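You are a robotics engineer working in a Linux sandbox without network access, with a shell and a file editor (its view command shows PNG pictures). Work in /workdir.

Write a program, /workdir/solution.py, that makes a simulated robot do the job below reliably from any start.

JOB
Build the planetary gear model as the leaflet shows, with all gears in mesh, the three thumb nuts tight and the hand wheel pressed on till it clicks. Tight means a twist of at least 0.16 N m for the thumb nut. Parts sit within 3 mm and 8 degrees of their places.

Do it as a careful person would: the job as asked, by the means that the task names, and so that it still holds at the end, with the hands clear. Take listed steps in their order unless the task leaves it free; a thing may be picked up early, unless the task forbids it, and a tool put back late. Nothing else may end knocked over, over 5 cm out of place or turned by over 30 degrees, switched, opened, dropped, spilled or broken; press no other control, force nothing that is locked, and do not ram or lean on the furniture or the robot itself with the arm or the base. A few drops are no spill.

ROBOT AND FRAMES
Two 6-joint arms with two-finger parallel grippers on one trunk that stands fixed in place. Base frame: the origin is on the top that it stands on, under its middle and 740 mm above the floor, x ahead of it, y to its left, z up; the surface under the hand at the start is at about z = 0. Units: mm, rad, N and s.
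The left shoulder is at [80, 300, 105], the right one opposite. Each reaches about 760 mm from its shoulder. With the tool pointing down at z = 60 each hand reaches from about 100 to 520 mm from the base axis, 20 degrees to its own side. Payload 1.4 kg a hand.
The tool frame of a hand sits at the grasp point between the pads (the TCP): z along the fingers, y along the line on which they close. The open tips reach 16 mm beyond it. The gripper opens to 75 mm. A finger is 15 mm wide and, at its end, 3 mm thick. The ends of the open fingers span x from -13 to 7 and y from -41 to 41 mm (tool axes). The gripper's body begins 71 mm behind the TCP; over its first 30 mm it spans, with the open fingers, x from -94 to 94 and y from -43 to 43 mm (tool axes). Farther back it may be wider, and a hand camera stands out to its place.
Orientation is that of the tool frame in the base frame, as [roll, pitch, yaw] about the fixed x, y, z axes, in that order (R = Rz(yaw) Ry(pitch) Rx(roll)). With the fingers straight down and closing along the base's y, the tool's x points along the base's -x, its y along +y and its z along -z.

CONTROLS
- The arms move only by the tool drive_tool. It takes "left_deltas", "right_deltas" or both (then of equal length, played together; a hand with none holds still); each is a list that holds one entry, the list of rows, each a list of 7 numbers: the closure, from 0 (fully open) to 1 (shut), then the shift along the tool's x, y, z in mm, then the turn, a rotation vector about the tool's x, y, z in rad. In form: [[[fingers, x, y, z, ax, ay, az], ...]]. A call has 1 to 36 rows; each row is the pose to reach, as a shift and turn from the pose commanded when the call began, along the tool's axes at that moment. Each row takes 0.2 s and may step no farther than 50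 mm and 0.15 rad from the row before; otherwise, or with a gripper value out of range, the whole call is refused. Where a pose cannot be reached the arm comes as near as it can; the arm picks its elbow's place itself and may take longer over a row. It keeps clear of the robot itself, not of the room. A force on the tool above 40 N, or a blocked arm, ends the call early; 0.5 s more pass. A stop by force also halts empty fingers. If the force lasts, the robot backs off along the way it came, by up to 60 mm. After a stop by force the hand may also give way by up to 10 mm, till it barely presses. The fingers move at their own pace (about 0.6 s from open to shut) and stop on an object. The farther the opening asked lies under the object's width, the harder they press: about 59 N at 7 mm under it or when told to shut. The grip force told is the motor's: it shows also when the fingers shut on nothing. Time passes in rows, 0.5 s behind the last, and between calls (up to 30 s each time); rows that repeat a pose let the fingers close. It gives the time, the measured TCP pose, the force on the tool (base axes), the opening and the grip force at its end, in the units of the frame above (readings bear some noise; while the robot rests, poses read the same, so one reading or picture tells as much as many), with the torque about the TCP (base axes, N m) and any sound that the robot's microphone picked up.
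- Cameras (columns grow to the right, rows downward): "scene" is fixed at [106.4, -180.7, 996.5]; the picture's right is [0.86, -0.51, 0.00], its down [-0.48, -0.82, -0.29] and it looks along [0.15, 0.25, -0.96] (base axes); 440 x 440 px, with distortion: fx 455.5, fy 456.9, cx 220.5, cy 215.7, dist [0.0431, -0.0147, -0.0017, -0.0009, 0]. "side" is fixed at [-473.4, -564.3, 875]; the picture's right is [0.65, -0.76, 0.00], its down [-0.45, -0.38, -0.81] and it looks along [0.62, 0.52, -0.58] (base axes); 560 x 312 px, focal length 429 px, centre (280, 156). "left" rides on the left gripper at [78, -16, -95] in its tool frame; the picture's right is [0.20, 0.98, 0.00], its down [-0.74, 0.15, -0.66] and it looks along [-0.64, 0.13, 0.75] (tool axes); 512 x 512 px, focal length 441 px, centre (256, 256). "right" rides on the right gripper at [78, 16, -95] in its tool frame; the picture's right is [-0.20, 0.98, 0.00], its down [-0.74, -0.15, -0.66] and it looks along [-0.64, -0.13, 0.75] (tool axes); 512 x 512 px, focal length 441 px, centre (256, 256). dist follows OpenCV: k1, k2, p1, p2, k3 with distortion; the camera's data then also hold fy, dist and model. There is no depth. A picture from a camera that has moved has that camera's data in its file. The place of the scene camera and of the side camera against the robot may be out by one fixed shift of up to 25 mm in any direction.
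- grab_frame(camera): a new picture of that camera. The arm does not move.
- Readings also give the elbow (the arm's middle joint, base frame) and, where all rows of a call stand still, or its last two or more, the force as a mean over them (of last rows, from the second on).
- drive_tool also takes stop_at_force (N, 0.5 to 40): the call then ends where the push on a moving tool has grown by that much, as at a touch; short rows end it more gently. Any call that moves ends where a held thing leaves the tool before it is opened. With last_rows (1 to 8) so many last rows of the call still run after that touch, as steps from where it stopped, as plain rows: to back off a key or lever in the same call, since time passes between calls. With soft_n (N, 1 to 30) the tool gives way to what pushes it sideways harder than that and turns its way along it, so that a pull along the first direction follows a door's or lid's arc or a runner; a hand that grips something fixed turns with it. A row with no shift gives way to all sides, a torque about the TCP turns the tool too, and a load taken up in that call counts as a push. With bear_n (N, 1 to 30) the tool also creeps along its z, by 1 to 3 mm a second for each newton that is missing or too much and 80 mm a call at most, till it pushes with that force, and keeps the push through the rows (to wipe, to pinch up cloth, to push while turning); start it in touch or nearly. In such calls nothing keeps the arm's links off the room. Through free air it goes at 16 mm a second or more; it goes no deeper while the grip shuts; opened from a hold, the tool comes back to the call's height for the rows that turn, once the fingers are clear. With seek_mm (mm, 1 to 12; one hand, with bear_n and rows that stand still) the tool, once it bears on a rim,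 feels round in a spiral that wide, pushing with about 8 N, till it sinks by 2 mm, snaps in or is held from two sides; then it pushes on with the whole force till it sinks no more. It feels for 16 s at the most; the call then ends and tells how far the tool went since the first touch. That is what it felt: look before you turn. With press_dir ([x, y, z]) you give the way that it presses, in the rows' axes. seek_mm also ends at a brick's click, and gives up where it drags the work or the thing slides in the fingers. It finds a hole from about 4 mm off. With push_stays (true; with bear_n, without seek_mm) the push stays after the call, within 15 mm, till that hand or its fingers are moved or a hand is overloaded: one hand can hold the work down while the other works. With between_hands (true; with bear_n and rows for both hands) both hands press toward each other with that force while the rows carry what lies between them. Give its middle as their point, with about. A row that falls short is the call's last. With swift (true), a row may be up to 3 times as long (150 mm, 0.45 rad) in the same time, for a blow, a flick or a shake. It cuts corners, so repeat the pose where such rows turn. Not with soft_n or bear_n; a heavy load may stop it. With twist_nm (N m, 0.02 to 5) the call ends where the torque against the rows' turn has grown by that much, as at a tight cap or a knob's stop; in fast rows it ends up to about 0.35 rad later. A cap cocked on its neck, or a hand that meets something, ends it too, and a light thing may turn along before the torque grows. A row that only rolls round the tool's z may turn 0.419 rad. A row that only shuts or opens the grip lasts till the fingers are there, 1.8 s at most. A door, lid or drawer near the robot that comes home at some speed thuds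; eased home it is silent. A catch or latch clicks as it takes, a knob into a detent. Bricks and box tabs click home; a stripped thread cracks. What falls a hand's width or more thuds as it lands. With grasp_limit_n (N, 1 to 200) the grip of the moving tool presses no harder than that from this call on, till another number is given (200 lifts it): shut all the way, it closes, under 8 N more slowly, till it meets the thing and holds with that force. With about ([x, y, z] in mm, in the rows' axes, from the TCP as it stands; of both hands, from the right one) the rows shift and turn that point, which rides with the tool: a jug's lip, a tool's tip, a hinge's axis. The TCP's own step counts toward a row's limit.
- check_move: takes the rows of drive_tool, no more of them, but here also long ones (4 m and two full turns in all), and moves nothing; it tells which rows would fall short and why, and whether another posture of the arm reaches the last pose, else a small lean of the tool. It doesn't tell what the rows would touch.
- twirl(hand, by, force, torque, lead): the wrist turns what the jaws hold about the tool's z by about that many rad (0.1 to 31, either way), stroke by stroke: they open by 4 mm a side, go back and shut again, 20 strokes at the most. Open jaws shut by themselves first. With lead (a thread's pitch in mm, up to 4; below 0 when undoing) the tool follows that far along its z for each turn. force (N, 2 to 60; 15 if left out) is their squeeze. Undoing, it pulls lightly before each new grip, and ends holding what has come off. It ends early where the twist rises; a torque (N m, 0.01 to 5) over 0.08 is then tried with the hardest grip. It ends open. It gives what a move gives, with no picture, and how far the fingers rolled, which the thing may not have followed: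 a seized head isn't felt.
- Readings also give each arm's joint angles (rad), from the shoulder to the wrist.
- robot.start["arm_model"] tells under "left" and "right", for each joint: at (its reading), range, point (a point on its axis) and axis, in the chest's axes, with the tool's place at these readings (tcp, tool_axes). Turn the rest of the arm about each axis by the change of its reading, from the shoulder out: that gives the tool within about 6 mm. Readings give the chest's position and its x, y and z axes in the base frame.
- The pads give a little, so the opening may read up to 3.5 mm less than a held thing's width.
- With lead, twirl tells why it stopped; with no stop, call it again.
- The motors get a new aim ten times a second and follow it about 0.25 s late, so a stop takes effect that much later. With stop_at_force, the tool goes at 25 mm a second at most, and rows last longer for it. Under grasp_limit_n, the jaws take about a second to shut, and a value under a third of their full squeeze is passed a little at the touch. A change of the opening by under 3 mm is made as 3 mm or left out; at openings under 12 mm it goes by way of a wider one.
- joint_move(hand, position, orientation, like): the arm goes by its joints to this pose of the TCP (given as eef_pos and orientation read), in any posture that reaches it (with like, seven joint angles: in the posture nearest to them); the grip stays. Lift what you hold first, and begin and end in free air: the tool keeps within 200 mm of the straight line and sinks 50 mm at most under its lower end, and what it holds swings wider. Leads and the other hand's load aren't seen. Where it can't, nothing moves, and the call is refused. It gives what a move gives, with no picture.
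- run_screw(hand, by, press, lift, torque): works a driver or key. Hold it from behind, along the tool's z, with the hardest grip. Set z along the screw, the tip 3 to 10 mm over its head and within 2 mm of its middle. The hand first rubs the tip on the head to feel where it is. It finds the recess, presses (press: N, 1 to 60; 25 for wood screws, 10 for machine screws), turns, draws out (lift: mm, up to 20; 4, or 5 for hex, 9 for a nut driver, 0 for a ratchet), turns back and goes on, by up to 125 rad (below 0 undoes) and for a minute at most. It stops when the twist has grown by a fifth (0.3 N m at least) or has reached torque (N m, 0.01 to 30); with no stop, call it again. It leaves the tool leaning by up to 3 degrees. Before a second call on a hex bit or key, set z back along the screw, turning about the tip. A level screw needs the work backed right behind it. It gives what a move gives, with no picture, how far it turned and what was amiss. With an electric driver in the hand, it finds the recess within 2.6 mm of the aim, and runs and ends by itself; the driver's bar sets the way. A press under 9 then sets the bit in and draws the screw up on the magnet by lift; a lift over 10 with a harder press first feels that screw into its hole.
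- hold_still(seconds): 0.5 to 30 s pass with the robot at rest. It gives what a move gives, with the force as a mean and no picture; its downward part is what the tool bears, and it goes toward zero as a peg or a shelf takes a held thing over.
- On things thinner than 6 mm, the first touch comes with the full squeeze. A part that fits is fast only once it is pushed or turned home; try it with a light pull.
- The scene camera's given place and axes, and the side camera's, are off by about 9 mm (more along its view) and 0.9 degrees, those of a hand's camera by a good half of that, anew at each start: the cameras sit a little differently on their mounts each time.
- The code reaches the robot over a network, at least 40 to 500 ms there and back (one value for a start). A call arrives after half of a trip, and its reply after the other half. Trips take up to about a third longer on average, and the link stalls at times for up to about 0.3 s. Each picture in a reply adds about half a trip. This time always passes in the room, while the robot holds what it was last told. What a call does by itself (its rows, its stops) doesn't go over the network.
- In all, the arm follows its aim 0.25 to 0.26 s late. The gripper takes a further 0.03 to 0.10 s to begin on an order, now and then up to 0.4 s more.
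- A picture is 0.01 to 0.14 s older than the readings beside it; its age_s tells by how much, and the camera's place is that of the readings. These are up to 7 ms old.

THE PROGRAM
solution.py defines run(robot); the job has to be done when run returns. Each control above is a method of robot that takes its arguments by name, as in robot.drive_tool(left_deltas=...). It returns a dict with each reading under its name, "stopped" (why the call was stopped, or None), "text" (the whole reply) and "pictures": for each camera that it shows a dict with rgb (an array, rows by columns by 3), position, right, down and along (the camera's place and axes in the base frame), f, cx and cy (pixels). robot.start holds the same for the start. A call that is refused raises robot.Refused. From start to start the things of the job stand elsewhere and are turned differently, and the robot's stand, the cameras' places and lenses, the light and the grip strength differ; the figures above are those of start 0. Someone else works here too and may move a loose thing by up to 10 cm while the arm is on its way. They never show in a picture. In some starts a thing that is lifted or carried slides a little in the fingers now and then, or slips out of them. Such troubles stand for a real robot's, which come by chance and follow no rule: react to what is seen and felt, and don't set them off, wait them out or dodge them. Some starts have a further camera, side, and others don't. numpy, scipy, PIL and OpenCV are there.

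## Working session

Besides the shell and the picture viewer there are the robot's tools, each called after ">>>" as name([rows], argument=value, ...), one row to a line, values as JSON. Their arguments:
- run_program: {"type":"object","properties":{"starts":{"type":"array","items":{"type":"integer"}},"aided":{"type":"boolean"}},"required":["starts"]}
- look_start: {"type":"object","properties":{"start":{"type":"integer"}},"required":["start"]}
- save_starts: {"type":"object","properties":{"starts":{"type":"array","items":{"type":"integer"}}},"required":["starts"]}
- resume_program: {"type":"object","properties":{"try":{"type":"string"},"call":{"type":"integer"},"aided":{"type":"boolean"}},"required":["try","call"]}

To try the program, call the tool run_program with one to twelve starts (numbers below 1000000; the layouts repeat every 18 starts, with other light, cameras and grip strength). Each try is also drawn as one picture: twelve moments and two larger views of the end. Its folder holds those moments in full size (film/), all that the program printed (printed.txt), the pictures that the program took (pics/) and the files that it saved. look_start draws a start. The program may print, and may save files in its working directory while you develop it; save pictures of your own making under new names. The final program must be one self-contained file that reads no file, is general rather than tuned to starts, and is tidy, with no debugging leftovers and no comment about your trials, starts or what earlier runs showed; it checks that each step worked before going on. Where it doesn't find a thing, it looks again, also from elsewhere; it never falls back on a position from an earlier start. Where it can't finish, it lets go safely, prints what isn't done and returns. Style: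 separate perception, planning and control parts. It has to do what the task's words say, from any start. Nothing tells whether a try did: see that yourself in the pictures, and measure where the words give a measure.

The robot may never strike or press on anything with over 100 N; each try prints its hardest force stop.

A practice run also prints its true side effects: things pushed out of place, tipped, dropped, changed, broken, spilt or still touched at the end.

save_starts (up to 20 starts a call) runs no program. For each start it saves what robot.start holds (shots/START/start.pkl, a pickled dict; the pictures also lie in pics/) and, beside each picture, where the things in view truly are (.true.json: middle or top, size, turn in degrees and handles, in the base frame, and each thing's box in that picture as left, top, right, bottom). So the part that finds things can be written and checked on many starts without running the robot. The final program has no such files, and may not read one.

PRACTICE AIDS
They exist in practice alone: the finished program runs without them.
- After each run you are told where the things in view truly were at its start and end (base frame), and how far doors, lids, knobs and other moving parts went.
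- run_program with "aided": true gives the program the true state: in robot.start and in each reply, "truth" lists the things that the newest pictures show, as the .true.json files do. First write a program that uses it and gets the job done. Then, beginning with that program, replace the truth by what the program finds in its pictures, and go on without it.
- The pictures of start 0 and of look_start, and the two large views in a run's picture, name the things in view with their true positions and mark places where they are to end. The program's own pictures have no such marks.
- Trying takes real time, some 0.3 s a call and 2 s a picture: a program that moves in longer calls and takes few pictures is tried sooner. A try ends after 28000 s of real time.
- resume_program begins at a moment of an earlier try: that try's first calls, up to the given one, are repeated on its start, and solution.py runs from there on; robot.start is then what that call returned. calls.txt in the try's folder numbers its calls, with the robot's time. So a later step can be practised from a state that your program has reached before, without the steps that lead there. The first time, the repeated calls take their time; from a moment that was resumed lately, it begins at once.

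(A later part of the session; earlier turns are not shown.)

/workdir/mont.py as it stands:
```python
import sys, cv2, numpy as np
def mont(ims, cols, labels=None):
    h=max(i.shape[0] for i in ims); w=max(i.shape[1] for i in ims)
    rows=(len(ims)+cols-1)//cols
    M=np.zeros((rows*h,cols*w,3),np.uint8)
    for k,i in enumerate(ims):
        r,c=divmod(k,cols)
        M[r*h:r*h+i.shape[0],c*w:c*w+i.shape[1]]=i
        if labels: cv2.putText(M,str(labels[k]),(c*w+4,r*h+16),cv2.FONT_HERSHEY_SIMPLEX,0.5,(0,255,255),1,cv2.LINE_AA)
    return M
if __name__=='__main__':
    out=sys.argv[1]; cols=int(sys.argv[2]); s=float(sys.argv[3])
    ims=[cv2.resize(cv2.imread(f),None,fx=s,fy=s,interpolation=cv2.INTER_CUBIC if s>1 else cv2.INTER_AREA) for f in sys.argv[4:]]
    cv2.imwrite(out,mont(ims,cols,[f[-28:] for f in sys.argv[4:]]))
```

```bash
cd /workdir; grep '^\[28[4-9]\]\|^\[32[0-5]\]\|^\[34[1-5]\]' runs/036_start71/log.txt | cut -c1-220; ls runs/036_start71/ov | head -100 | tr '\n' ' '; grep -v '  move\|\] look\|  grip\|  press\| held\|mounted\|  turn \|confirm\|  ->' runs/036_start71/log.txt | cut -c1-220 | tail -n 50
```

```text
[284] look right jit (0.01 0.07 0.39 | -0.0 0.0 -0.0) BASE 0.54 
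[284]  ONPIN bearing z 8.08 (seat 8) 0.73 seen 0.84
[284] ===== bearing on post 3 placed z 8.08 t=485 cpu=76 real=691 mem=280
[284] ===== sleeve on post 1  t=485 cpu=76 real=691 mem=280
[284] take right sleeve(388,-330,6.1 t0|3.93/24) cost 1.7  tilt 0.00
[286] look right jit (0.14 -0.75 -0.32 | -0.0 -0.0 0.1) BASE -1.00 slee:0.77 thum:0.67 hand:0.80 slee:0.61
[287]   move [ 2.4  0.7 -0.4] F [ 0.5 -0.5  0. ]
[288] look right jit (-0.10 -0.55 -0.15 | -0.1 0.0 0.0) BASE -1.00 slee:0.79 thum:0.69 hand:0.71 slee:0.46
[288] TROUBLE ('the sleeve is not where it was seen', array([ 387.64, -329.7 ,    5.85])) <- build advance bring take
[288] ##### recover sleeve on post 1 [ 387.64 -329.7     5.85] t=491 cpu=76 real=698 mem=280
[320] look right jit (0.47 -0.50 0.03 | 0.0 0.1 0.0) BASE 0.60 
[320]  ONPIN sleeve z 14.57 (seat 15) 0.53 seen 0.51
[320] ===== sleeve on post 1 placed z 14.57 t=540 cpu=80 real=779 mem=280
[320] ===== sleeve on post 2  t=540 cpu=80 real=779 mem=280
[320] take right sleeve(389,-210,6.0 t0|4.55/26) cost 1.6  tilt 0.00
[322] look right jit (0.10 0.32 0.11 | -0.0 0.1 -0.0) BASE -1.00 thum:0.69 slee:0.58
[323]   move [0.7 0.9 2.6] F [ 0.4 -0.3  0.8]
[324] look right jit (-0.13 0.51 0.16 | -0.0 0.0 -0.0) BASE -1.00 thum:0.67 slee:0.44
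[324] TROUBLE ('the sleeve is not where it was seen', array([ 388.7 , -209.87,    5.85])) <- build advance bring take
[324] ##### recover sleeve on post 2 [ 388.7  -209.87    5.85] t=548 cpu=80 real=787 mem=280
[341] look right jit (-0.59 0.14 -0.32 | 0.0 -0.1 -0.1) BASE -1.00 thum:0.63 thum:0.65 thum:0.71 slee:0.64 slee:0.19
[341]   -> sleeve(388,-210,6.0 t0|1.01/5)
[341] ##### recovered bridge(411,102,19.9 t0|1.57/8) hand wh(411,-392,5.7 t0|5.05/19) planet (289,289,6.1 t0|1.08/4) planet (288,217,6.1 t0|1.22/5) planet (359,137,6.0 t0|1.22/6) ring ge(417,238,5.7 t0|0.89/4) sleeve(388
[341] ===== sleeve on post 2  t=573 cpu=83 real=814 mem=280
[341] take right sleeve(388,-210,6.0 t0|1.01/5) cost 1.7  tilt 0.00
[343] look right jit (-0.27 0.80 0.20 | -0.1 -0.0 -0.1) BASE -1.00 thum:0.67 thum:0.70 slee:0.59
[344]   move [1.5 0.2 1.2] F [ 0.8 -0.3  0.5]
[345] look right jit (-0.24 0.11 0.11 | 0.0 0.0 -0.1) BASE -1.00 thum:0.70 thum:0.73 slee:0.44
[345] TROUBLE ('the sleeve is not where it was seen', array([ 388.69, -209.98,    5.89])) <- build advance bring take
[345] ##### recover sleeve on post 2 [ 388.69 -209.98    5.89] t=579 cpu=84 real=821 mem=280
0011_look.jpg 0013_look.jpg 0015_look.jpg 0017_look.jpg 0019_look.jpg 0021_look.jpg 0023_look.jpg 0025_look.jpg 0027_look.jpg 0029_look.jpg 0031_look.jpg 0033_look.jpg 0035_look.jpg 0037_look.jpg 0039_look.jpg 0041_look.jpg 0043_look.jpg 0045_look.jpg 0056_look.jpg 0058_look.jpg 0060_look.jpg 0062_look.jpg 0064_look.jpg 0066_look.jpg 0068_look.jpg 0070_look.jpg 0072_look.jpg 0074_look.jpg 0076_look.jpg 0078_look.jpg 0080_look.jpg 0082_look.jpg 0084_look.jpg 0086_look.jpg 0088_look.jpg 0090_look.jpg 0092_look.jpg 0094_look.jpg 0096_look.jpg 0099_look.jpg 0101_look.jpg 0103_look.jpg 0106_look.jpg 0108_look.jpg 0110_look.jpg 0112_look.jpg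 0114_look.jpg 0116_look.jpg 0118_look.jpg 0120_look.jpg 0122_look.jpg 0124_look.jpg 0126_look.jpg 0128_look.jpg 0130_look.jpg 0132_look.jpg 0134_look.jpg 0136_look.jpg 0138_look.jpg 0140_look.jpg 0142_look.jpg 0144_look.jpg 0146_look.jpg 0154_held.jpg 0157_held.jpg 0161_look.jpg 0161_on_spa.jpg 0163_look.jpg 0165_look.jpg 0173_held.jpg 0179_held.jpg 0183_held.jpg 0187_look.jpg 0187_on_spa.jpg 0189_look.jpg 0191_look.jpg 0198_held.jpg 0204_held.jpg 0207_held.jpg 0211_held.jpg 0213_held.jpg 0217_look.jpg 0217_on_spa.jpg 0219_look.jpg 0221_look.jpg 0230_held.jpg 0234_held.jpg 0238_held.jpg 0243_look.jpg 0243_on_bea.jpg 0245_look.jpg 0247_look.jpg 0254_held.jpg 0259_held.jpg 0264_look.jpg 0264_on_bea.jpg 0266_look.jpg 0268_look.jpg 0276_held.jpg 0279_held.jpg sleeve on post 2: the sleeve is not where it was seen
[345] ##### recover sleeve on post 2 [ 388.69 -209.98    5.89] t=579 cpu=84 real=821 mem=280
[350] search (array([ 388.69, -209.98,    5.89]), (0.0, 0.8, -0.8)) ['sleeve']
[486] !! drive_tool None ['left hand out of reach, approached as far as the arm can']
[486] TEXT drive_tool ["left hand out of reach, approached as far as the arm can: row 11 (row 11: the arm would meet the robot's body; short by 31.0 mm and 0.07 rad)"] ['stopped', 'text', 'time', 'left hand out of reach,
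[488] !! drive_tool None ['left hand out of reach, approached as far as the arm can']
[490] !! drive_tool None ['left hand out of reach, approached as far as the arm can']
[823] !! drive_tool None ['left hand out of reach, approached as far as the arm can']
[825] !! drive_tool None ['left hand out of reach, approached as far as the arm can']
[1008] ##### recovered bridge(411,102,19.7 t0|10.14/52) hand wh(411,-392,5.5 t0|13.33/49) planet (289,288,6.3 t0|12.70/48) planet (288,216,6.0 t0|5.99/29) planet (358,137,5.9 t0|7.74/37) ring ge(416,237,5.8 t0|6.60/33) s
[1008] ===== sleeve on post 2  t=1730 cpu=283 real=2015 mem=324
[1008] take right sleeve(387,-330,6.1 t0|12.53/85) cost 1.8  tilt 0.01
[1028]  ONPIN sleeve z 14.36 (seat 15) 0.69 seen 0.50
[1028] ===== sleeve on post 2 placed z 14.36 t=1764 cpu=284 real=2070 mem=324
[1028] ===== sleeve on post 3  t=1764 cpu=284 real=2071 mem=324
[1028] take right sleeve(388,-210,6.1 t0|16.02/94) cost 1.4  tilt 0.00
[1032] TROUBLE ('the sleeve is not where it was seen', array([ 389.93, -210.21,    3.44])) <- build advance bring take
sleeve on post 3: the sleeve is not where it was seen
[1032] ##### recover sleeve on post 3 [ 389.93 -210.21    3.44] t=1769 cpu=284 real=2076 mem=324
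[1037] search (array([ 389.93, -210.21,    3.44]), (0.0,)) ['sleeve']
[1268] ##### recovered bridge(411,101,19.7 t0|12.35/63) hand wh(410,-392,5.6 t0|17.15/63) planet (289,288,6.3 t0|15.02/58) planet (289,216,6.0 t0|6.59/33) planet (359,137,5.8 t0|10.20/48) ring ge(417,237,5.8 t0|7.72/41) 
[1268] ===== sleeve on post 3  t=2151 cpu=337 real=2396 mem=324
[1268] take right sleeve(388,-210,6.2 t0|4.96/28) cost 1.5  tilt 0.00
[1301]  ONPIN sleeve z 14.97 (seat 15) 0.53 seen 0.57
[1301] ===== sleeve on post 3 placed z 14.97 t=2202 cpu=339 real=2469 mem=324
[1301] ===== bridge  t=2202 cpu=339 real=2469 mem=324
[1301] take left bridge(411,101,19.7 t0|12.35/63) cost 2.1  tilt 0.20
[1326] REFIND False {} (313.46 -57.35 24.95 | -0.0 0.0 -6.6)
[1326]  ONPIN bridge z 32.85 (seat 33) 0.69 seen 0.78
[1326] ===== bridge placed z 32.85 t=2242 cpu=341 real=2544 mem=324
[1326] ===== thumb nut on post 1  t=2242 cpu=341 real=2544 mem=324
[1326] take right thumb n(447,-270,5.7 t0|24.34/146) cost 2.2  tilt 0.00
[1355]  ONPIN thumb nut z 46.99 (seat 39) 0.71 seen 1.00
[1355] ===== thumb nut on post 1 placed z 46.99 t=2285 cpu=343 real=2612 mem=324
[1422] !! drive_tool stopped in row 20 (right hand): the torque grew by the amount asked; the commanded pose is now the measured one []
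[1422] TEXT drive_tool ['stopped in row 20 (right hand): the torque grew by the amount asked; the commanded pose is now the measured one'] ['stopped', 'text', 'time', "right joints allow a turn about the tool's z of", 's
[1430]   SNUG (np.float64(0.21388782100564466), np.True_) (np.float64(0.03), 1.0)
[1432] ===== thumb nut on post 2  t=2464 cpu=345 real=3413 mem=324
[1432] take right thumb n(448,-211,5.8 t0|25.86/153) cost 2.2  tilt 0.01
[1451]  ONPIN thumb nut z 46.46 (seat 39) 0.65 seen 1.00
[1451] ===== thumb nut on post 2 placed z 46.46 t=2491 cpu=346 real=3464 mem=324
[1515] !! drive_tool stopped in row 19 (right hand): the torque grew by the amount asked; the commanded pose is now the measured one []
[1526]   SNUG (np.float64(0.3608980347601279), np.True_) (np.float64(0.04), 1.0)
[1528] ===== thumb nut on post 3  t=2670 cpu=348 real=4325 mem=324
[1528] take right thumb n(424,-444,0.5 t6|8.07/60) cost 3.0  tilt 0.09
[1550]  ONPIN thumb nut z 47.98 (seat 39) 0.67 seen 1.00
[1550] ===== thumb nut on post 3 placed z 47.98 t=2706 cpu=350 real=4392 mem=324
[1613] !! drive_tool stopped in row 19 (right hand): the torque grew by the amount asked; the commanded pose is now the measured one []
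[1625]   SNUG (np.float64(0.4108822046086411), np.True_) (np.float64(0.06), 1.0)
[1628] END t=2888 cpu=352 real=5351 mem=324
```

```bash
cd /workdir; cat ovc.py; ls runs/036_start71/ov | grep '^028[68]\|^032[24]\|^034[35]'; python3 ovc.py 3 2 150 130 400 380 runs/036_start71/ov/0286_look.jpg runs/036_start71/ov/0288_look.jpg runs/036_start71/ov/0322_look.jpg runs/036_start71/ov/0324_look.jpg runs/036_start71/ov/0343_look.jpg runs/036_start71/ov/0345_look.jpg
```

```text
import cv2,glob,sys
sys.path.insert(0,'/workdir')
from mont import mont
# usage: ovc.py cols scale x0 y0 x1 y1 files
a=sys.argv; x0,y0,x1,y1=map(int,a[3:7]); s=float(a[2])
cv2.imwrite('/workdir/view/a.png',mont([cv2.resize(cv2.imread(f)[y0:y1,x0:x1],None,fx=s,fy=s,interpolation=cv2.INTER_CUBIC if s>1 else cv2.INTER_AREA) for f in a[7:]],int(a[1]),[f.split('/')[-1] for f in a[7:]]))
0286_look.jpg
0288_look.jpg
0322_look.jpg
0324_look.jpg
0343_look.jpg
0345_look.jpg
```

View /workdir/view/a.png

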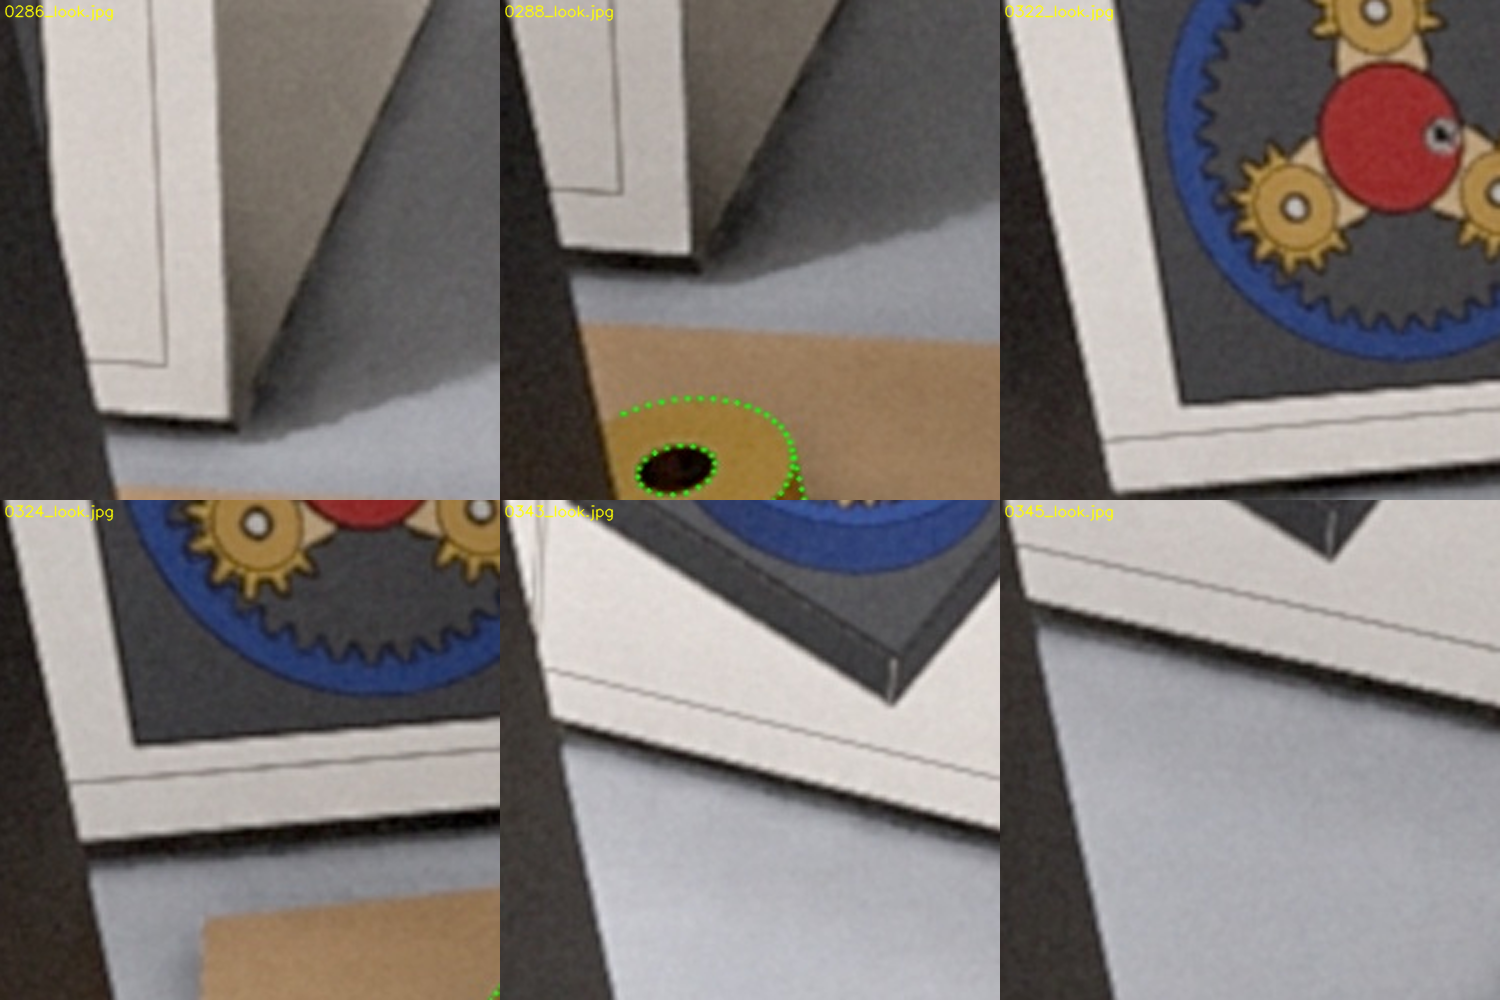

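```bash
cd /workdir; cat src/30*.py
```

```text
# ======================================================================
# Perception: edges in pictures, and shapes fitted to them
# ======================================================================

def sample(image, uv):
    grid = uv.reshape(uv.shape[0], -1, 2).astype(np.float32)
    return cv2.remap(image, grid, None, cv2.INTER_LINEAR, borderMode=cv2.BORDER_REPLICATE).reshape(*uv.shape[:-1], -1)


def oriented_edges(image, where):
    """Twelve maps of how plain an edge is, from 0 to 255; the normal of map k points at k * 15 degrees."""
    gx, gy = (cv2.Scharr(image, -1, *d, scale=1 / 32) for d in ((1, 0), (0, 1)))
    xx, xy, yy = (cv2.transform(a * b, np.full((1, 3), 1 / 3)) for a, b in ((gx, gx), (gx, gy), (gy, gy)))
    gain = where / (cv2.blur(image.mean(2), (3, 3)) + 25)
    maps = np.empty((12, *xx.shape), np.uint8)
    for k in range(6):
        c, s, _ = np.float32(ray(k * PI / 12))
        across = np.maximum(c * c * xx + 2 * c * s * xy + s * s * yy, 0)
        excess = np.sqrt(across) - np.sqrt(np.maximum(xx + yy - across, 0))
        for index, sign in ((k, 1), (k + 6, -1)):
            grade = np.maximum(sign * excess - 0.5, 0) * gain
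            maps[index] = 255 * grade / (grade + 0.05)
    return maps


def facing_of(angle):
    return np.round(angle * 12 / PI).astype(int) % 12


def smeared(maps, blur):
    reach = cv2.getStructuringElement(cv2.MORPH_ELLIPSE, (2 * (blur // 2) + 1,) * 2)
    return np.array([cv2.GaussianBlur(cv2.dilate(m, reach), (0, 0), 0.6 * blur) for m in maps])


@dataclass
class Fit:
    """A shape fitted to a picture. The edges' cost of a twist x from `pose` is x'Hx - 2b'x."""
    pose: np.ndarray        # in the camera's frame
    H: np.ndarray
    b: np.ndarray
    score: float            # how well the visible outline lies on edges, 0 to 1
    seen: float             # the share of the outline that is in view


class Picture:
    def __init__(self, frame, balance=1.0):
        self.frame, self.rgb, self.f = frame, frame["rgb"], frame["f"]
        self.centre = np.array([frame["cx"], frame["cy"]]) - 0.5
        axes = np.stack([frame["right"], frame["down"], frame["along"]], 1)
        self.reported = pose(Rotation.from_matrix(axes).as_matrix(), frame["position"])
        self.clear = np.ones(self.rgb.shape[:2], bool)
        self.balance, self.maps = balance, {}

    @cached_property
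    def image(self):
        return cv2.GaussianBlur(np.float32(self.rgb * self.balance), (0, 0), 0.6)

    @cached_property
    def slopes(self):
        return [cv2.Scharr(self.image, -1, *d, scale=1 / 32) for d in ((1, 0), (0, 1))]

    @cached_property
    def light(self):
        return cv2.GaussianBlur(self.image.mean(2), (0, 0), 2)

    def forget(self):
        """Frees the memory that the derived images take."""
        self.maps = {}
        for name in ("image", "slopes", "light"):
            self.__dict__.pop(name, None)

    def project(self, points):
        return self.centre + self.f * points[..., :2] / np.maximum(points[..., 2:], 1)

    def mask_gripper(self, mount, opening):
        pieces = [[(x, y, z) for x in (8, -60) for y in (-60, 60) for z in (-64, -85)]]
        for side in (1, -1):
            pieces += [on_finger(p, side, opening) for p in (FINGER[1:6], np.r_[FINGER[[0, 1, 5, 6, 7]], FINGER_ROOT])]
        mask = np.zeros(self.clear.shape, np.uint8)
        for piece in pieces:
            cv2.fillConvexPoly(mask, cv2.convexHull(np.round(self.project(apply(inverse(mount), piece))).astype(np.int32)), 1)
        self.clear = cv2.dilate(mask, np.ones((7, 7), np.uint8)) == 0

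    def shows(self, uv):
        size = np.array(self.clear.shape[::-1])
        at = np.clip(np.round(uv), 0, size - 1).astype(int)
        return ((at > 1) & (at < size - 2)).all(-1) & self.clear[at[..., 1], at[..., 0]]

    def trace(self, T, edges):
        """Edges as points in the camera's frame, their pixels and their normals in the picture."""
        points = apply(T, edges[:, :3])
        uv = self.project(points)
        t = self.project(points + 0.1 * edges[:, 3:] @ T[:3, :3].T) - uv
        return points, uv, t[:, ::-1] * (-1, 1) / (norm(t, axis=1)[:, None] + 1e-9)

    def contrast(self, uv, normal, along=(0.0,), dark=False):
        """Strength of the edges with these normals at these pixels: raw, and graded from 0 to 1.

        With `dark`, only edges count whose darker side is the one the normal points to."""
        tangent = normal[..., ::-1] * (-1, 1)
        gx, gy = (np.mean([sample(g, uv + k * tangent) for k in along], 0) for g in self.slopes)
        across, aslant = (np.sqrt(np.mean((gx * d[..., :1] + gy * d[..., 1:]) ** 2, -1)) for d in (normal, tangent))
        grade = np.maximum(across - aslant - 0.4, 0) / (sample(self.light, uv)[..., 0] + 25)
        if dark:
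            grade *= np.sum(gx * normal[..., :1] + gy * normal[..., 1:], -1) < 0
        return across, grade / (grade + 0.04) * self.shows(uv)

    def nearest_edges(self, uv, normal, reach, dark):
        """For each pixel, the offset along its normal to the likeliest edge, and that edge's grade."""
        steps = np.arange(-reach - 0.5, reach + 0.51, 0.5)
        raw, grade = self.contrast(uv[:, None] + steps[:, None] * normal[:, None], normal[:, None], (-1, 0, 1), dark)
        a, b, c = raw[:, :-2], raw[:, 1:-1], raw[:, 2:]
        grade = grade[:, 1:-1] * ((b >= a) & (b > c))
        offset = steps[1:-1] + np.clip(0.25 * (a - c) / np.minimum(a - 2 * b + c, -1e-6), -0.5, 0.5)
        best = np.arange(len(uv)), np.argmax(grade * np.exp(-(offset / reach) ** 2), 1)
        return offset[best], grade[best]

    def visible(self, shape, T, others=(), spacing=3.0, slop=1.0):
        """The edges of a shape at T that should be in view, and their share of its outline."""
        eye = inverse(T)[:3, 3]
        edges = shape.outline(eye, spacing * norm(eye) / self.f)
        points = apply(T, edges[:, :3])
        keep = self.shows(self.project(points)) & (points[:, 2] > 20)
        for other, place in others:
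            back = inverse(place)
            keep &= ~other.hides(apply(back, points), back[:3, 3], slop)
        return edges[keep], keep.mean() if len(keep) else 0.0

    def sensitivity(self, T, edges, points, normal):
        """How far each edge moves along its normal, in pixels, for a twist of the shape."""
        g = self.f / points[:, 2:] * np.c_[normal, -np.sum(normal * points[:, :2], 1) / points[:, 2]] @ T[:3, :3]
        return np.c_[g, np.cross(edges[:, :3], g)]

    def edge_maps(self, blur):
        if blur not in self.maps:
            self.maps[blur] = smeared(self.edge_maps(0), blur) if blur else oriented_edges(self.image, self.clear)
        return self.maps[blur]

    def match(self, uv, normal, blur):
        """How well each of many outlines lies on edges with these normals, from 0 to 1."""
        at = np.clip(np.round(uv), 0, self.clear.shape[0] - 1).astype(int)
        return self.edge_maps(blur)[facing_of(bearing_of(normal.T)), at[..., 1], at[..., 0]].mean(1) / 255

    def slide(self, shape, T, reach, others):
        """Shifts a shape across the line of sight to where it meets most edges. Gives the score and the pose."""
        edges, seen = self.visible(shape, T, others, spacing=5.0)
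        if seen < 0.5:
            return 0.0, T
        _, uv, normal = self.trace(T, edges)
        shifts = np.stack(np.meshgrid(*[np.linspace(-reach, reach, 15)] * 2), -1).reshape(-1, 2)
        scores = self.match(uv + shifts[:, None] * self.f / T[2, 3], normal, 2)
        return scores.max(), shift(*shifts[scores.argmax()]) @ T

    def search(self, shape, T, covariance, others=(), count=400):
        """The pose near T at which a shape meets most edges, found by a shrinking random search."""
        edges = self.visible(shape, T, others)[0]
        if len(edges) < 6:
            return T
        edges = edges[np.linspace(0, len(edges) - 1, min(len(edges), 140)).astype(int)]
        points, _, normal = self.trace(T, edges)
        J = self.sensitivity(T, edges, points, normal)
        stiffness, prior = J.T @ J / len(J), np.linalg.inv(covariance)
        spread = np.sqrt(np.trace(stiffness @ covariance))
        random = np.random.default_rng(0)
        x = random.standard_normal((3 * count, 6)) @ np.linalg.cholesky(covariance).T
        for blur in [b for b in (6, 6, 4, 4) if b < 0.6 * spread] + [2, 2, 1, 1]:
            turned = np.einsum("kij,nj->kni", Rotation.from_rotvec(x[:, 3:]).as_matrix(), edges[:, :3], optimize=True)
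            score = self.match(self.project(apply(T, turned + x[:, None, :3])), normal, blur) - 0.003 * np.sum(x @ prior * x, 1)
            best = x[np.argsort(-score)[:count // 16]]
            stride = np.linalg.cholesky(np.linalg.inv(stiffness / (0.4 * blur) ** 2 + 4 * prior))
            x = np.r_[best, np.repeat(best, 16, 0) + random.standard_normal((16 * len(best), 6)) @ stride.T]
        return T @ from_twist(best[0])

    def fit(self, shape, T, prior, reaches=(4, 3, 2, 2), others=(), mean=None):
        """Fits a shape's pose to the edges near it; `prior` is the information about `mean`, in the shape's frame."""
        mean = T if mean is None else mean
        for reach in reaches:
            edges, seen = self.visible(shape, T, others)
            if len(edges) < 6:
                return Fit(T, np.zeros((6, 6)), np.zeros(6), 0.0, 0.0)
            points, uv, normal = self.trace(T, edges)
            offset, grade = self.nearest_edges(uv, normal, reach, shape.dark)
            J = self.sensitivity(T, edges, points, normal)
            x, away, scale = np.zeros(6), to_twist(inverse(mean) @ T), max(0.6, 0.3 * reach)
            for _ in range(4):
                weight = grade / (1 + ((offset - J @ x) / scale) ** 2) ** 2 / scale ** 2
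                H, b = J.T @ (J * weight[:, None]), J.T @ (weight * offset)
                x = np.linalg.solve(H + prior, b - prior @ away)
            T = T @ from_twist(x)
        return Fit(T, H, b - H @ x, np.mean(grade * np.exp(-0.5 * ((offset - J @ x) / 0.8) ** 2)) / shape.plain, seen)


def nominal_mount(side):
    """Where a hand's camera is meant to sit, in the tool's frame."""
    s = 1 if side == "left" else -1
    right, along = np.array([0.203 * s, 0.979, 0]), np.array([-0.643, 0.1333 * s, 0.754])
    return pose(Rotation.from_matrix(np.stack([right, np.cross(along, right), along], 1)).as_matrix(), (77.8, -16 * s, -94.5))


def measure_mount(pictures, side, opening):
    """Where the camera really sits, from the outline of the dark fingers in its pictures."""
    picture = Picture({**pictures[0].frame, "rgb": np.mean([p.rgb for p in pictures], 0)})
    fingers, nominal = Fingers(opening), inverse(nominal_mount(side))
    steps = np.arange(-50.0, 51, 2)
    shifts = np.array(list(itertools.product(steps, steps)))
    light = np.log(picture.image.mean(2) + 15)
    back = adjoint(nominal)
    prior = back.T @ information(5, 5, 5, 0.006, 0.006, 0.006) @ back
    fits = []
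    for depth in (-8, 0, 8):
        T = shift(z=depth) @ nominal
        _, uv, normal = picture.trace(T, picture.visible(fingers, T, spacing=8)[0])
        outside, inside = (sample(light, uv[:, None] + shifts + k * normal[:, None]) for k in (-5, 5))
        T = shift(*shifts[np.tanh(2 * (outside - inside)).mean(0).argmax()] * 130 / picture.f) @ T
        fits.append(picture.fit(fingers, T, prior, (10, 7, 5, 4, 3, 2, 2), mean=nominal))
    return inverse(max(fits, key=lambda f: f.score).pose)


class Ground:
    """A picture laid flat on a level plane, to search it for the faces of parts."""
    RANGE = 480.0

    def __init__(self, picture, camera, z, grain):
        self.z, self.grain = z, grain
        corners = np.array([(u, v, 1.0) for u in (-0.58, 0.58) for v in (-0.58, 0, 0.58)]) @ camera[:3, :3].T
        corners *= ((camera[2, 3] - z) / np.maximum(-corners[:, 2], 0.05))[:, None]
        corners = camera[:2, 3] + corners[:, :2] * np.minimum(1, self.RANGE / norm(corners, axis=1))[:, None]
        self.origin = corners.min(0) - 30
        x, y = (np.arange(a, b, grain, np.float32) for a, b in zip(self.origin, corners.max(0) + 30))
        back = np.float32(inverse(camera) @ shift(z=z))[:3].T
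        points = x[:, None] * back[0] + y[:, None, None] * back[1] + back[3]
        uv = picture.project(points)
        self.shown = (picture.shows(uv) & (points[..., 2] > 20) & (norm(points, axis=2) < self.RANGE)).astype(np.uint8)
        self.rgb = sample(cv2.GaussianBlur(picture.image, (0, 0), 0.6 * grain), uv)
        self.grades = oriented_edges(self.rgb, self.shown)

    def total(self, maps, offsets):
        """The mean of these maps, each read at its offset from every cell."""
        cells = np.round(offsets / self.grain).astype(int)
        h, w = self.shown.shape
        out = np.zeros((h, w), np.uint16)
        for source, (i, j) in zip(maps, cells):
            if abs(i) < w and abs(j) < h:
                out[max(-j, 0):h - max(j, 0), max(-i, 0):w - max(i, 0)] += source[max(j, 0):h + min(j, 0), max(i, 0):w + min(i, 0)]
        return out / np.float32(len(cells))

    def search(self, edges, spots, colour, turns, blur, least, count):
        """Poses of the best matches to a face that has these edges, and this colour at these spots."""
        grades = smeared(self.grades, blur)
        colour = np.uint8(255 * colour(self.rgb)) * self.shown
        best, which = np.zeros((2, *self.shown.shape), np.float32)
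        for turn in turns:
            R = rz(turn).T
            facing = facing_of(bearing_of(edges[:, 3:].T) + turn + PI / 2)
            at = (edges[:, :3] @ R)[:, :2]
            if turn == turns[0] or len(turns) > 4:
                shown = np.maximum(self.total([self.shown] * len(at), at), 0.65)
                tint = self.total([colour] * len(spots), (spots @ R)[:, :2]) / shown / 255
            score = self.total([grades[k] for k in facing], at) / shown / 255 * np.minimum(tint, 1)
            which[score > best] = turn
            best = np.maximum(best, score)
        found = []
        while len(found) < count and best.max() > least:
            j, i = np.unravel_index(best.argmax(), best.shape)
            found.append(pose(rz(which[j, i]), (*(self.origin + self.grain * np.array([i, j])), self.z)))
            cv2.circle(best, (int(i), int(j)), int(min(np.abs(edges[:, :2]).max(), 30) / self.grain) + 1, 0, -1)
        return found


def ramp(x, low, high):
    return np.clip((x - low) / (high - low), 0, 1)


def find_base(picture, camera, base, loose, others=()):
    """The best fit of the base anywhere in a picture, or None. `loose` allows for an uncalibrated camera."""
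    ground = Ground(picture, camera, base.levels[0], 3.0)
    bright = np.percentile(ground.rgb.max(2)[ground.shown > 0], 75)

    def slate(rgb):
        return ramp(rgb.max(2) / bright, 1.0, 0.72) * ramp(rgb.min(2) / (rgb.max(2) + 8), 0.5, 0.65)

    square = repeated(line((75, -70, 0), (75, 70, 0), 16), 4)
    spots = np.r_[square[::2, :3] * 0.8, square[1::3, :3] * 0.5]
    prior = information(12, 12, 12, 0.05, 0.05, 0.06) if loose else information(8, 8, 2, 0.01, 0.01, 0.06)
    fits = []
    for T in ground.search(square, spots, slate, np.arange(0, PI / 2, PI / 36), 3 if loose else 2, 0.1, 2):
        for k in range(4):
            start = inverse(camera) @ T @ pose(rz(k * PI / 2))
            start = picture.search(base, start, np.linalg.inv(prior), others)
            fits.append(picture.fit(base, start, prior, (5, 4, 3, 2, 2), others))
    best = max(fits, key=lambda f: f.score * min(f.seen, 0.6), default=None)
    return best if best and best.score > (0.45 if loose else 0.38) and best.seen > 0.55 else None


def red(rgb):
    return ramp(rgb[..., 1] / (rgb[..., 0] + 1), 0.66, 0.45) * ramp(rgb[..., 0], 20, 40)


def yellow(rgb):
    return ramp((rgb[..., 1] - rgb[..., 2]) / (rgb[..., 0] + 10), 0.27, 0.42)


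def white(rgb):
    return ramp(rgb[..., 2] / (rgb[..., 0] + 1), 0.55, 0.72) * ramp(rgb.min(-1), 50, 90)


def black(rgb):
    return ramp(rgb.max(-1), 85, 45)


def blue(rgb):
    return ramp(rgb[..., 2] / (rgb[..., 0] + 10), 1.25, 1.7)


def amber(rgb):
    return np.maximum(yellow(rgb), ramp((rgb[..., 2] + 2) / (rgb[..., 1] + 2), 0.4, 0.27))


def brass(rgb):
    return np.maximum(amber(rgb), ramp(rgb[..., 0], 130, 200) * ramp(rgb[..., 2] / (rgb[..., 0] + 1), 1.02, 0.92))


def any_colour(rgb):
    return np.ones(rgb.shape[:-1])


# For each part, the large ones first: the colour of its face, the radius of a circle there
# that has this colour, and the height at which to look for the face.
LOOKS = {RING: (blue, 62.0, 26), BRIDGE: (any_colour, 13.0, 26), WHEEL: (red, 14.0, 26), SUN: (red, 12.0, 12),
         PLANET: (yellow, 11.0, 12), BEARING: (red, 7.7, 20), NUT: (brass, 8.0, 20), SPACER: (white, 6.8, 12),
         SLEEVE: (black, 3.0, 20)}


def face_height(shape):
    return shape.face or shape.height


def steepness(T):
    """The sine of the angle at which the camera looks down on the face of a shape at T."""
    return inverse(T)[2, 3] / norm(T[:3, 3])


def side_colour(shape):
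    return {NUT: amber, BEARING: white}.get(shape, LOOKS[shape][0])


def colour_match(picture, shape, T):
    """How well a shape at T (in the camera's frame) has its colour, from 0 to 1."""
    colour, radius, _ = LOOKS[shape]
    spots = arc(radius, face_height(shape) if steepness(T) > 0 else shape.foot, radius / 4)
    if abs(steepness(T)) < (0.92 if shape in (NUT, SLEEVE) else 0.25):
        *_, radius, bottom, top = max(shape.tubes(), key=lambda tube: tube[5] - tube[4])
        colour, spots = side_colour(shape), arc(radius, (bottom + top) / 2, 1.0, bearing_of(inverse(T)[:3, 3]), 1.8)
    uv = picture.project(apply(T, spots[:, :3]))
    uv = uv[picture.shows(uv)]
    return float(colour(sample(picture.image, uv[None])).mean()) if len(uv) else 0.5


def fit_shape(picture, shape, T, covariance, others=(), shaded=False):
    """Fits a shape that is believed to be at T, with this covariance. Colours count unless it is in the hand's shade."""
    covariance = np.array(covariance)
    if not shape.period:
        covariance[5] = covariance[:, 5] = 0
        covariance[5, 5] = 1e-8
    start = picture.search(shape, T, covariance, others)
    fit = picture.fit(shape, start, np.linalg.inv(covariance), (3, 2, 2), others, T)
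    if shape in LOOKS and not shaded and colour_match(picture, shape, fit.pose) < 0.4:
        fit.score *= 0.5
    return fit


def sighting_doubt(shape, T, tilt):
    """The covariance of a pose that comes from one picture: its distance is the least sure."""
    sight = T[:3, 3] @ T[:3, :3] / norm(T[:3, 3])
    own = np.diag([1.5, 1.5, 1.0, tilt, tilt, 0.1]) ** 2 + np.pad(40 * np.outer(sight, sight), (0, 3))
    return adjoint(shift(*shape.middle)) @ own @ adjoint(shift(*shape.middle)).T


def fit_tumbled(picture, camera, shape, point, floor, others):
    """The best fit of a shape that rests any way up on a floor, and is seen in the direction of a point."""
    eye, starts = camera[:3, 3], []
    for R in shape.orientations():
        height = floor - shape.lowest(shape.centred(R, 0))
        T = shape.centred(R, eye + (point - eye) * (height - eye[2]) / (point[2] - eye[2]))
        starts.append(picture.slide(shape, inverse(camera) @ T, 4 + min(shape.radius, 25) / 4, others))
    starts = sorted(starts, key=lambda start: -start[0] * min(1.0, 0.5 + colour_match(picture, shape, start[1])))[:5]
    return max((fit_shape(picture, shape, T, sighting_doubt(shape, T, 0.15), others) for _, T in starts), key=lambda fit: fit.score)


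def patches(picture, camera, shape, z):
    """Points at height z, in the directions of patches that have a shape's colour and about its size."""
    mask = cv2.morphologyEx(np.uint8((side_colour(shape)(picture.image) > 0.5) & picture.clear), cv2.MORPH_OPEN, np.ones((5, 5)))
    _, _, stats, centres = cv2.connectedComponentsWithStats(mask)
    for area, uv in zip(stats[1:, cv2.CC_STAT_AREA], centres[1:]):
        sight = camera[:3, :3] @ np.r_[(uv - picture.centre) / picture.f, 1]
        depth = (camera[2, 3] - z) / max(-sight[2], 0.01)
        if depth * norm(sight) < 400 and 0.2 < area * (depth / picture.f / shape.radius) ** 2 / PI < 3:
            yield camera[:3, 3] + depth * sight


def detect(picture, camera, shapes, wanted, others=(), raised=0.0, tumbled=False):
    """Finds parts of these shapes that `others` do not account for, at poses for which `wanted` holds.

    They are taken to be about upright unless `tumbled` is set."""
    grounds, found, others = {}, [], list(others)
    for shape in (s for s in LOOKS if s in shapes):
        colour, radius, z = LOOKS[shape]
        z, grain = z + raised, 2.0 if shape.radius > 21 else 1.25
        if (z, grain) not in grounds:
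            grounds[z, grain] = Ground(picture, camera, z, grain)
        edges = shape.edges(1000 * UP, 1.0)
        edges = edges[np.abs(edges[:, 2] - face_height(shape) + 1) < 1.1]
        edges = edges[np.linspace(0, len(edges) - 1, 48).astype(int)]
        turns = np.arange(0, shape.period, PI / 24) if shape.period else [0.0]
        faces = grounds[z, grain].search(edges, arc(radius, 0, radius / 2)[:, :3], colour, turns, 2, 0.2, 7)
        starts = [(T @ shift(z=-face_height(shape)), k < 2) for k, T in enumerate(faces)]
        if tumbled:
            starts += [(shift(*p - shape.middle), True) for p in patches(picture, camera, shape, raised + 3 + shape.middle[2])]
        for T, likely in starts:
            start = inverse(camera) @ T
            if not wanted(shape, T) or picture.visible(shape, start, others, slop=2.5)[1] < 0.5:
                continue
            fit = fit_shape(picture, shape, start, sighting_doubt(shape, start, 0.015), others)
            if fit.score < 0.66:
                other = (fit_tumbled(picture, camera, shape, apply(T, shape.middle), raised + 2, others) if tumbled and likely
                         else fit_shape(picture, shape, start, sighting_doubt(shape, start, 0.2), others))
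                fit = other if other.score > fit.score + 0.08 else fit
            if fit.score > 0.5 and fit.seen > 0.6 and wanted(shape, camera @ fit.pose):
                found.append((shape, fit))
                others.append((shape, fit.pose))
    return found
```

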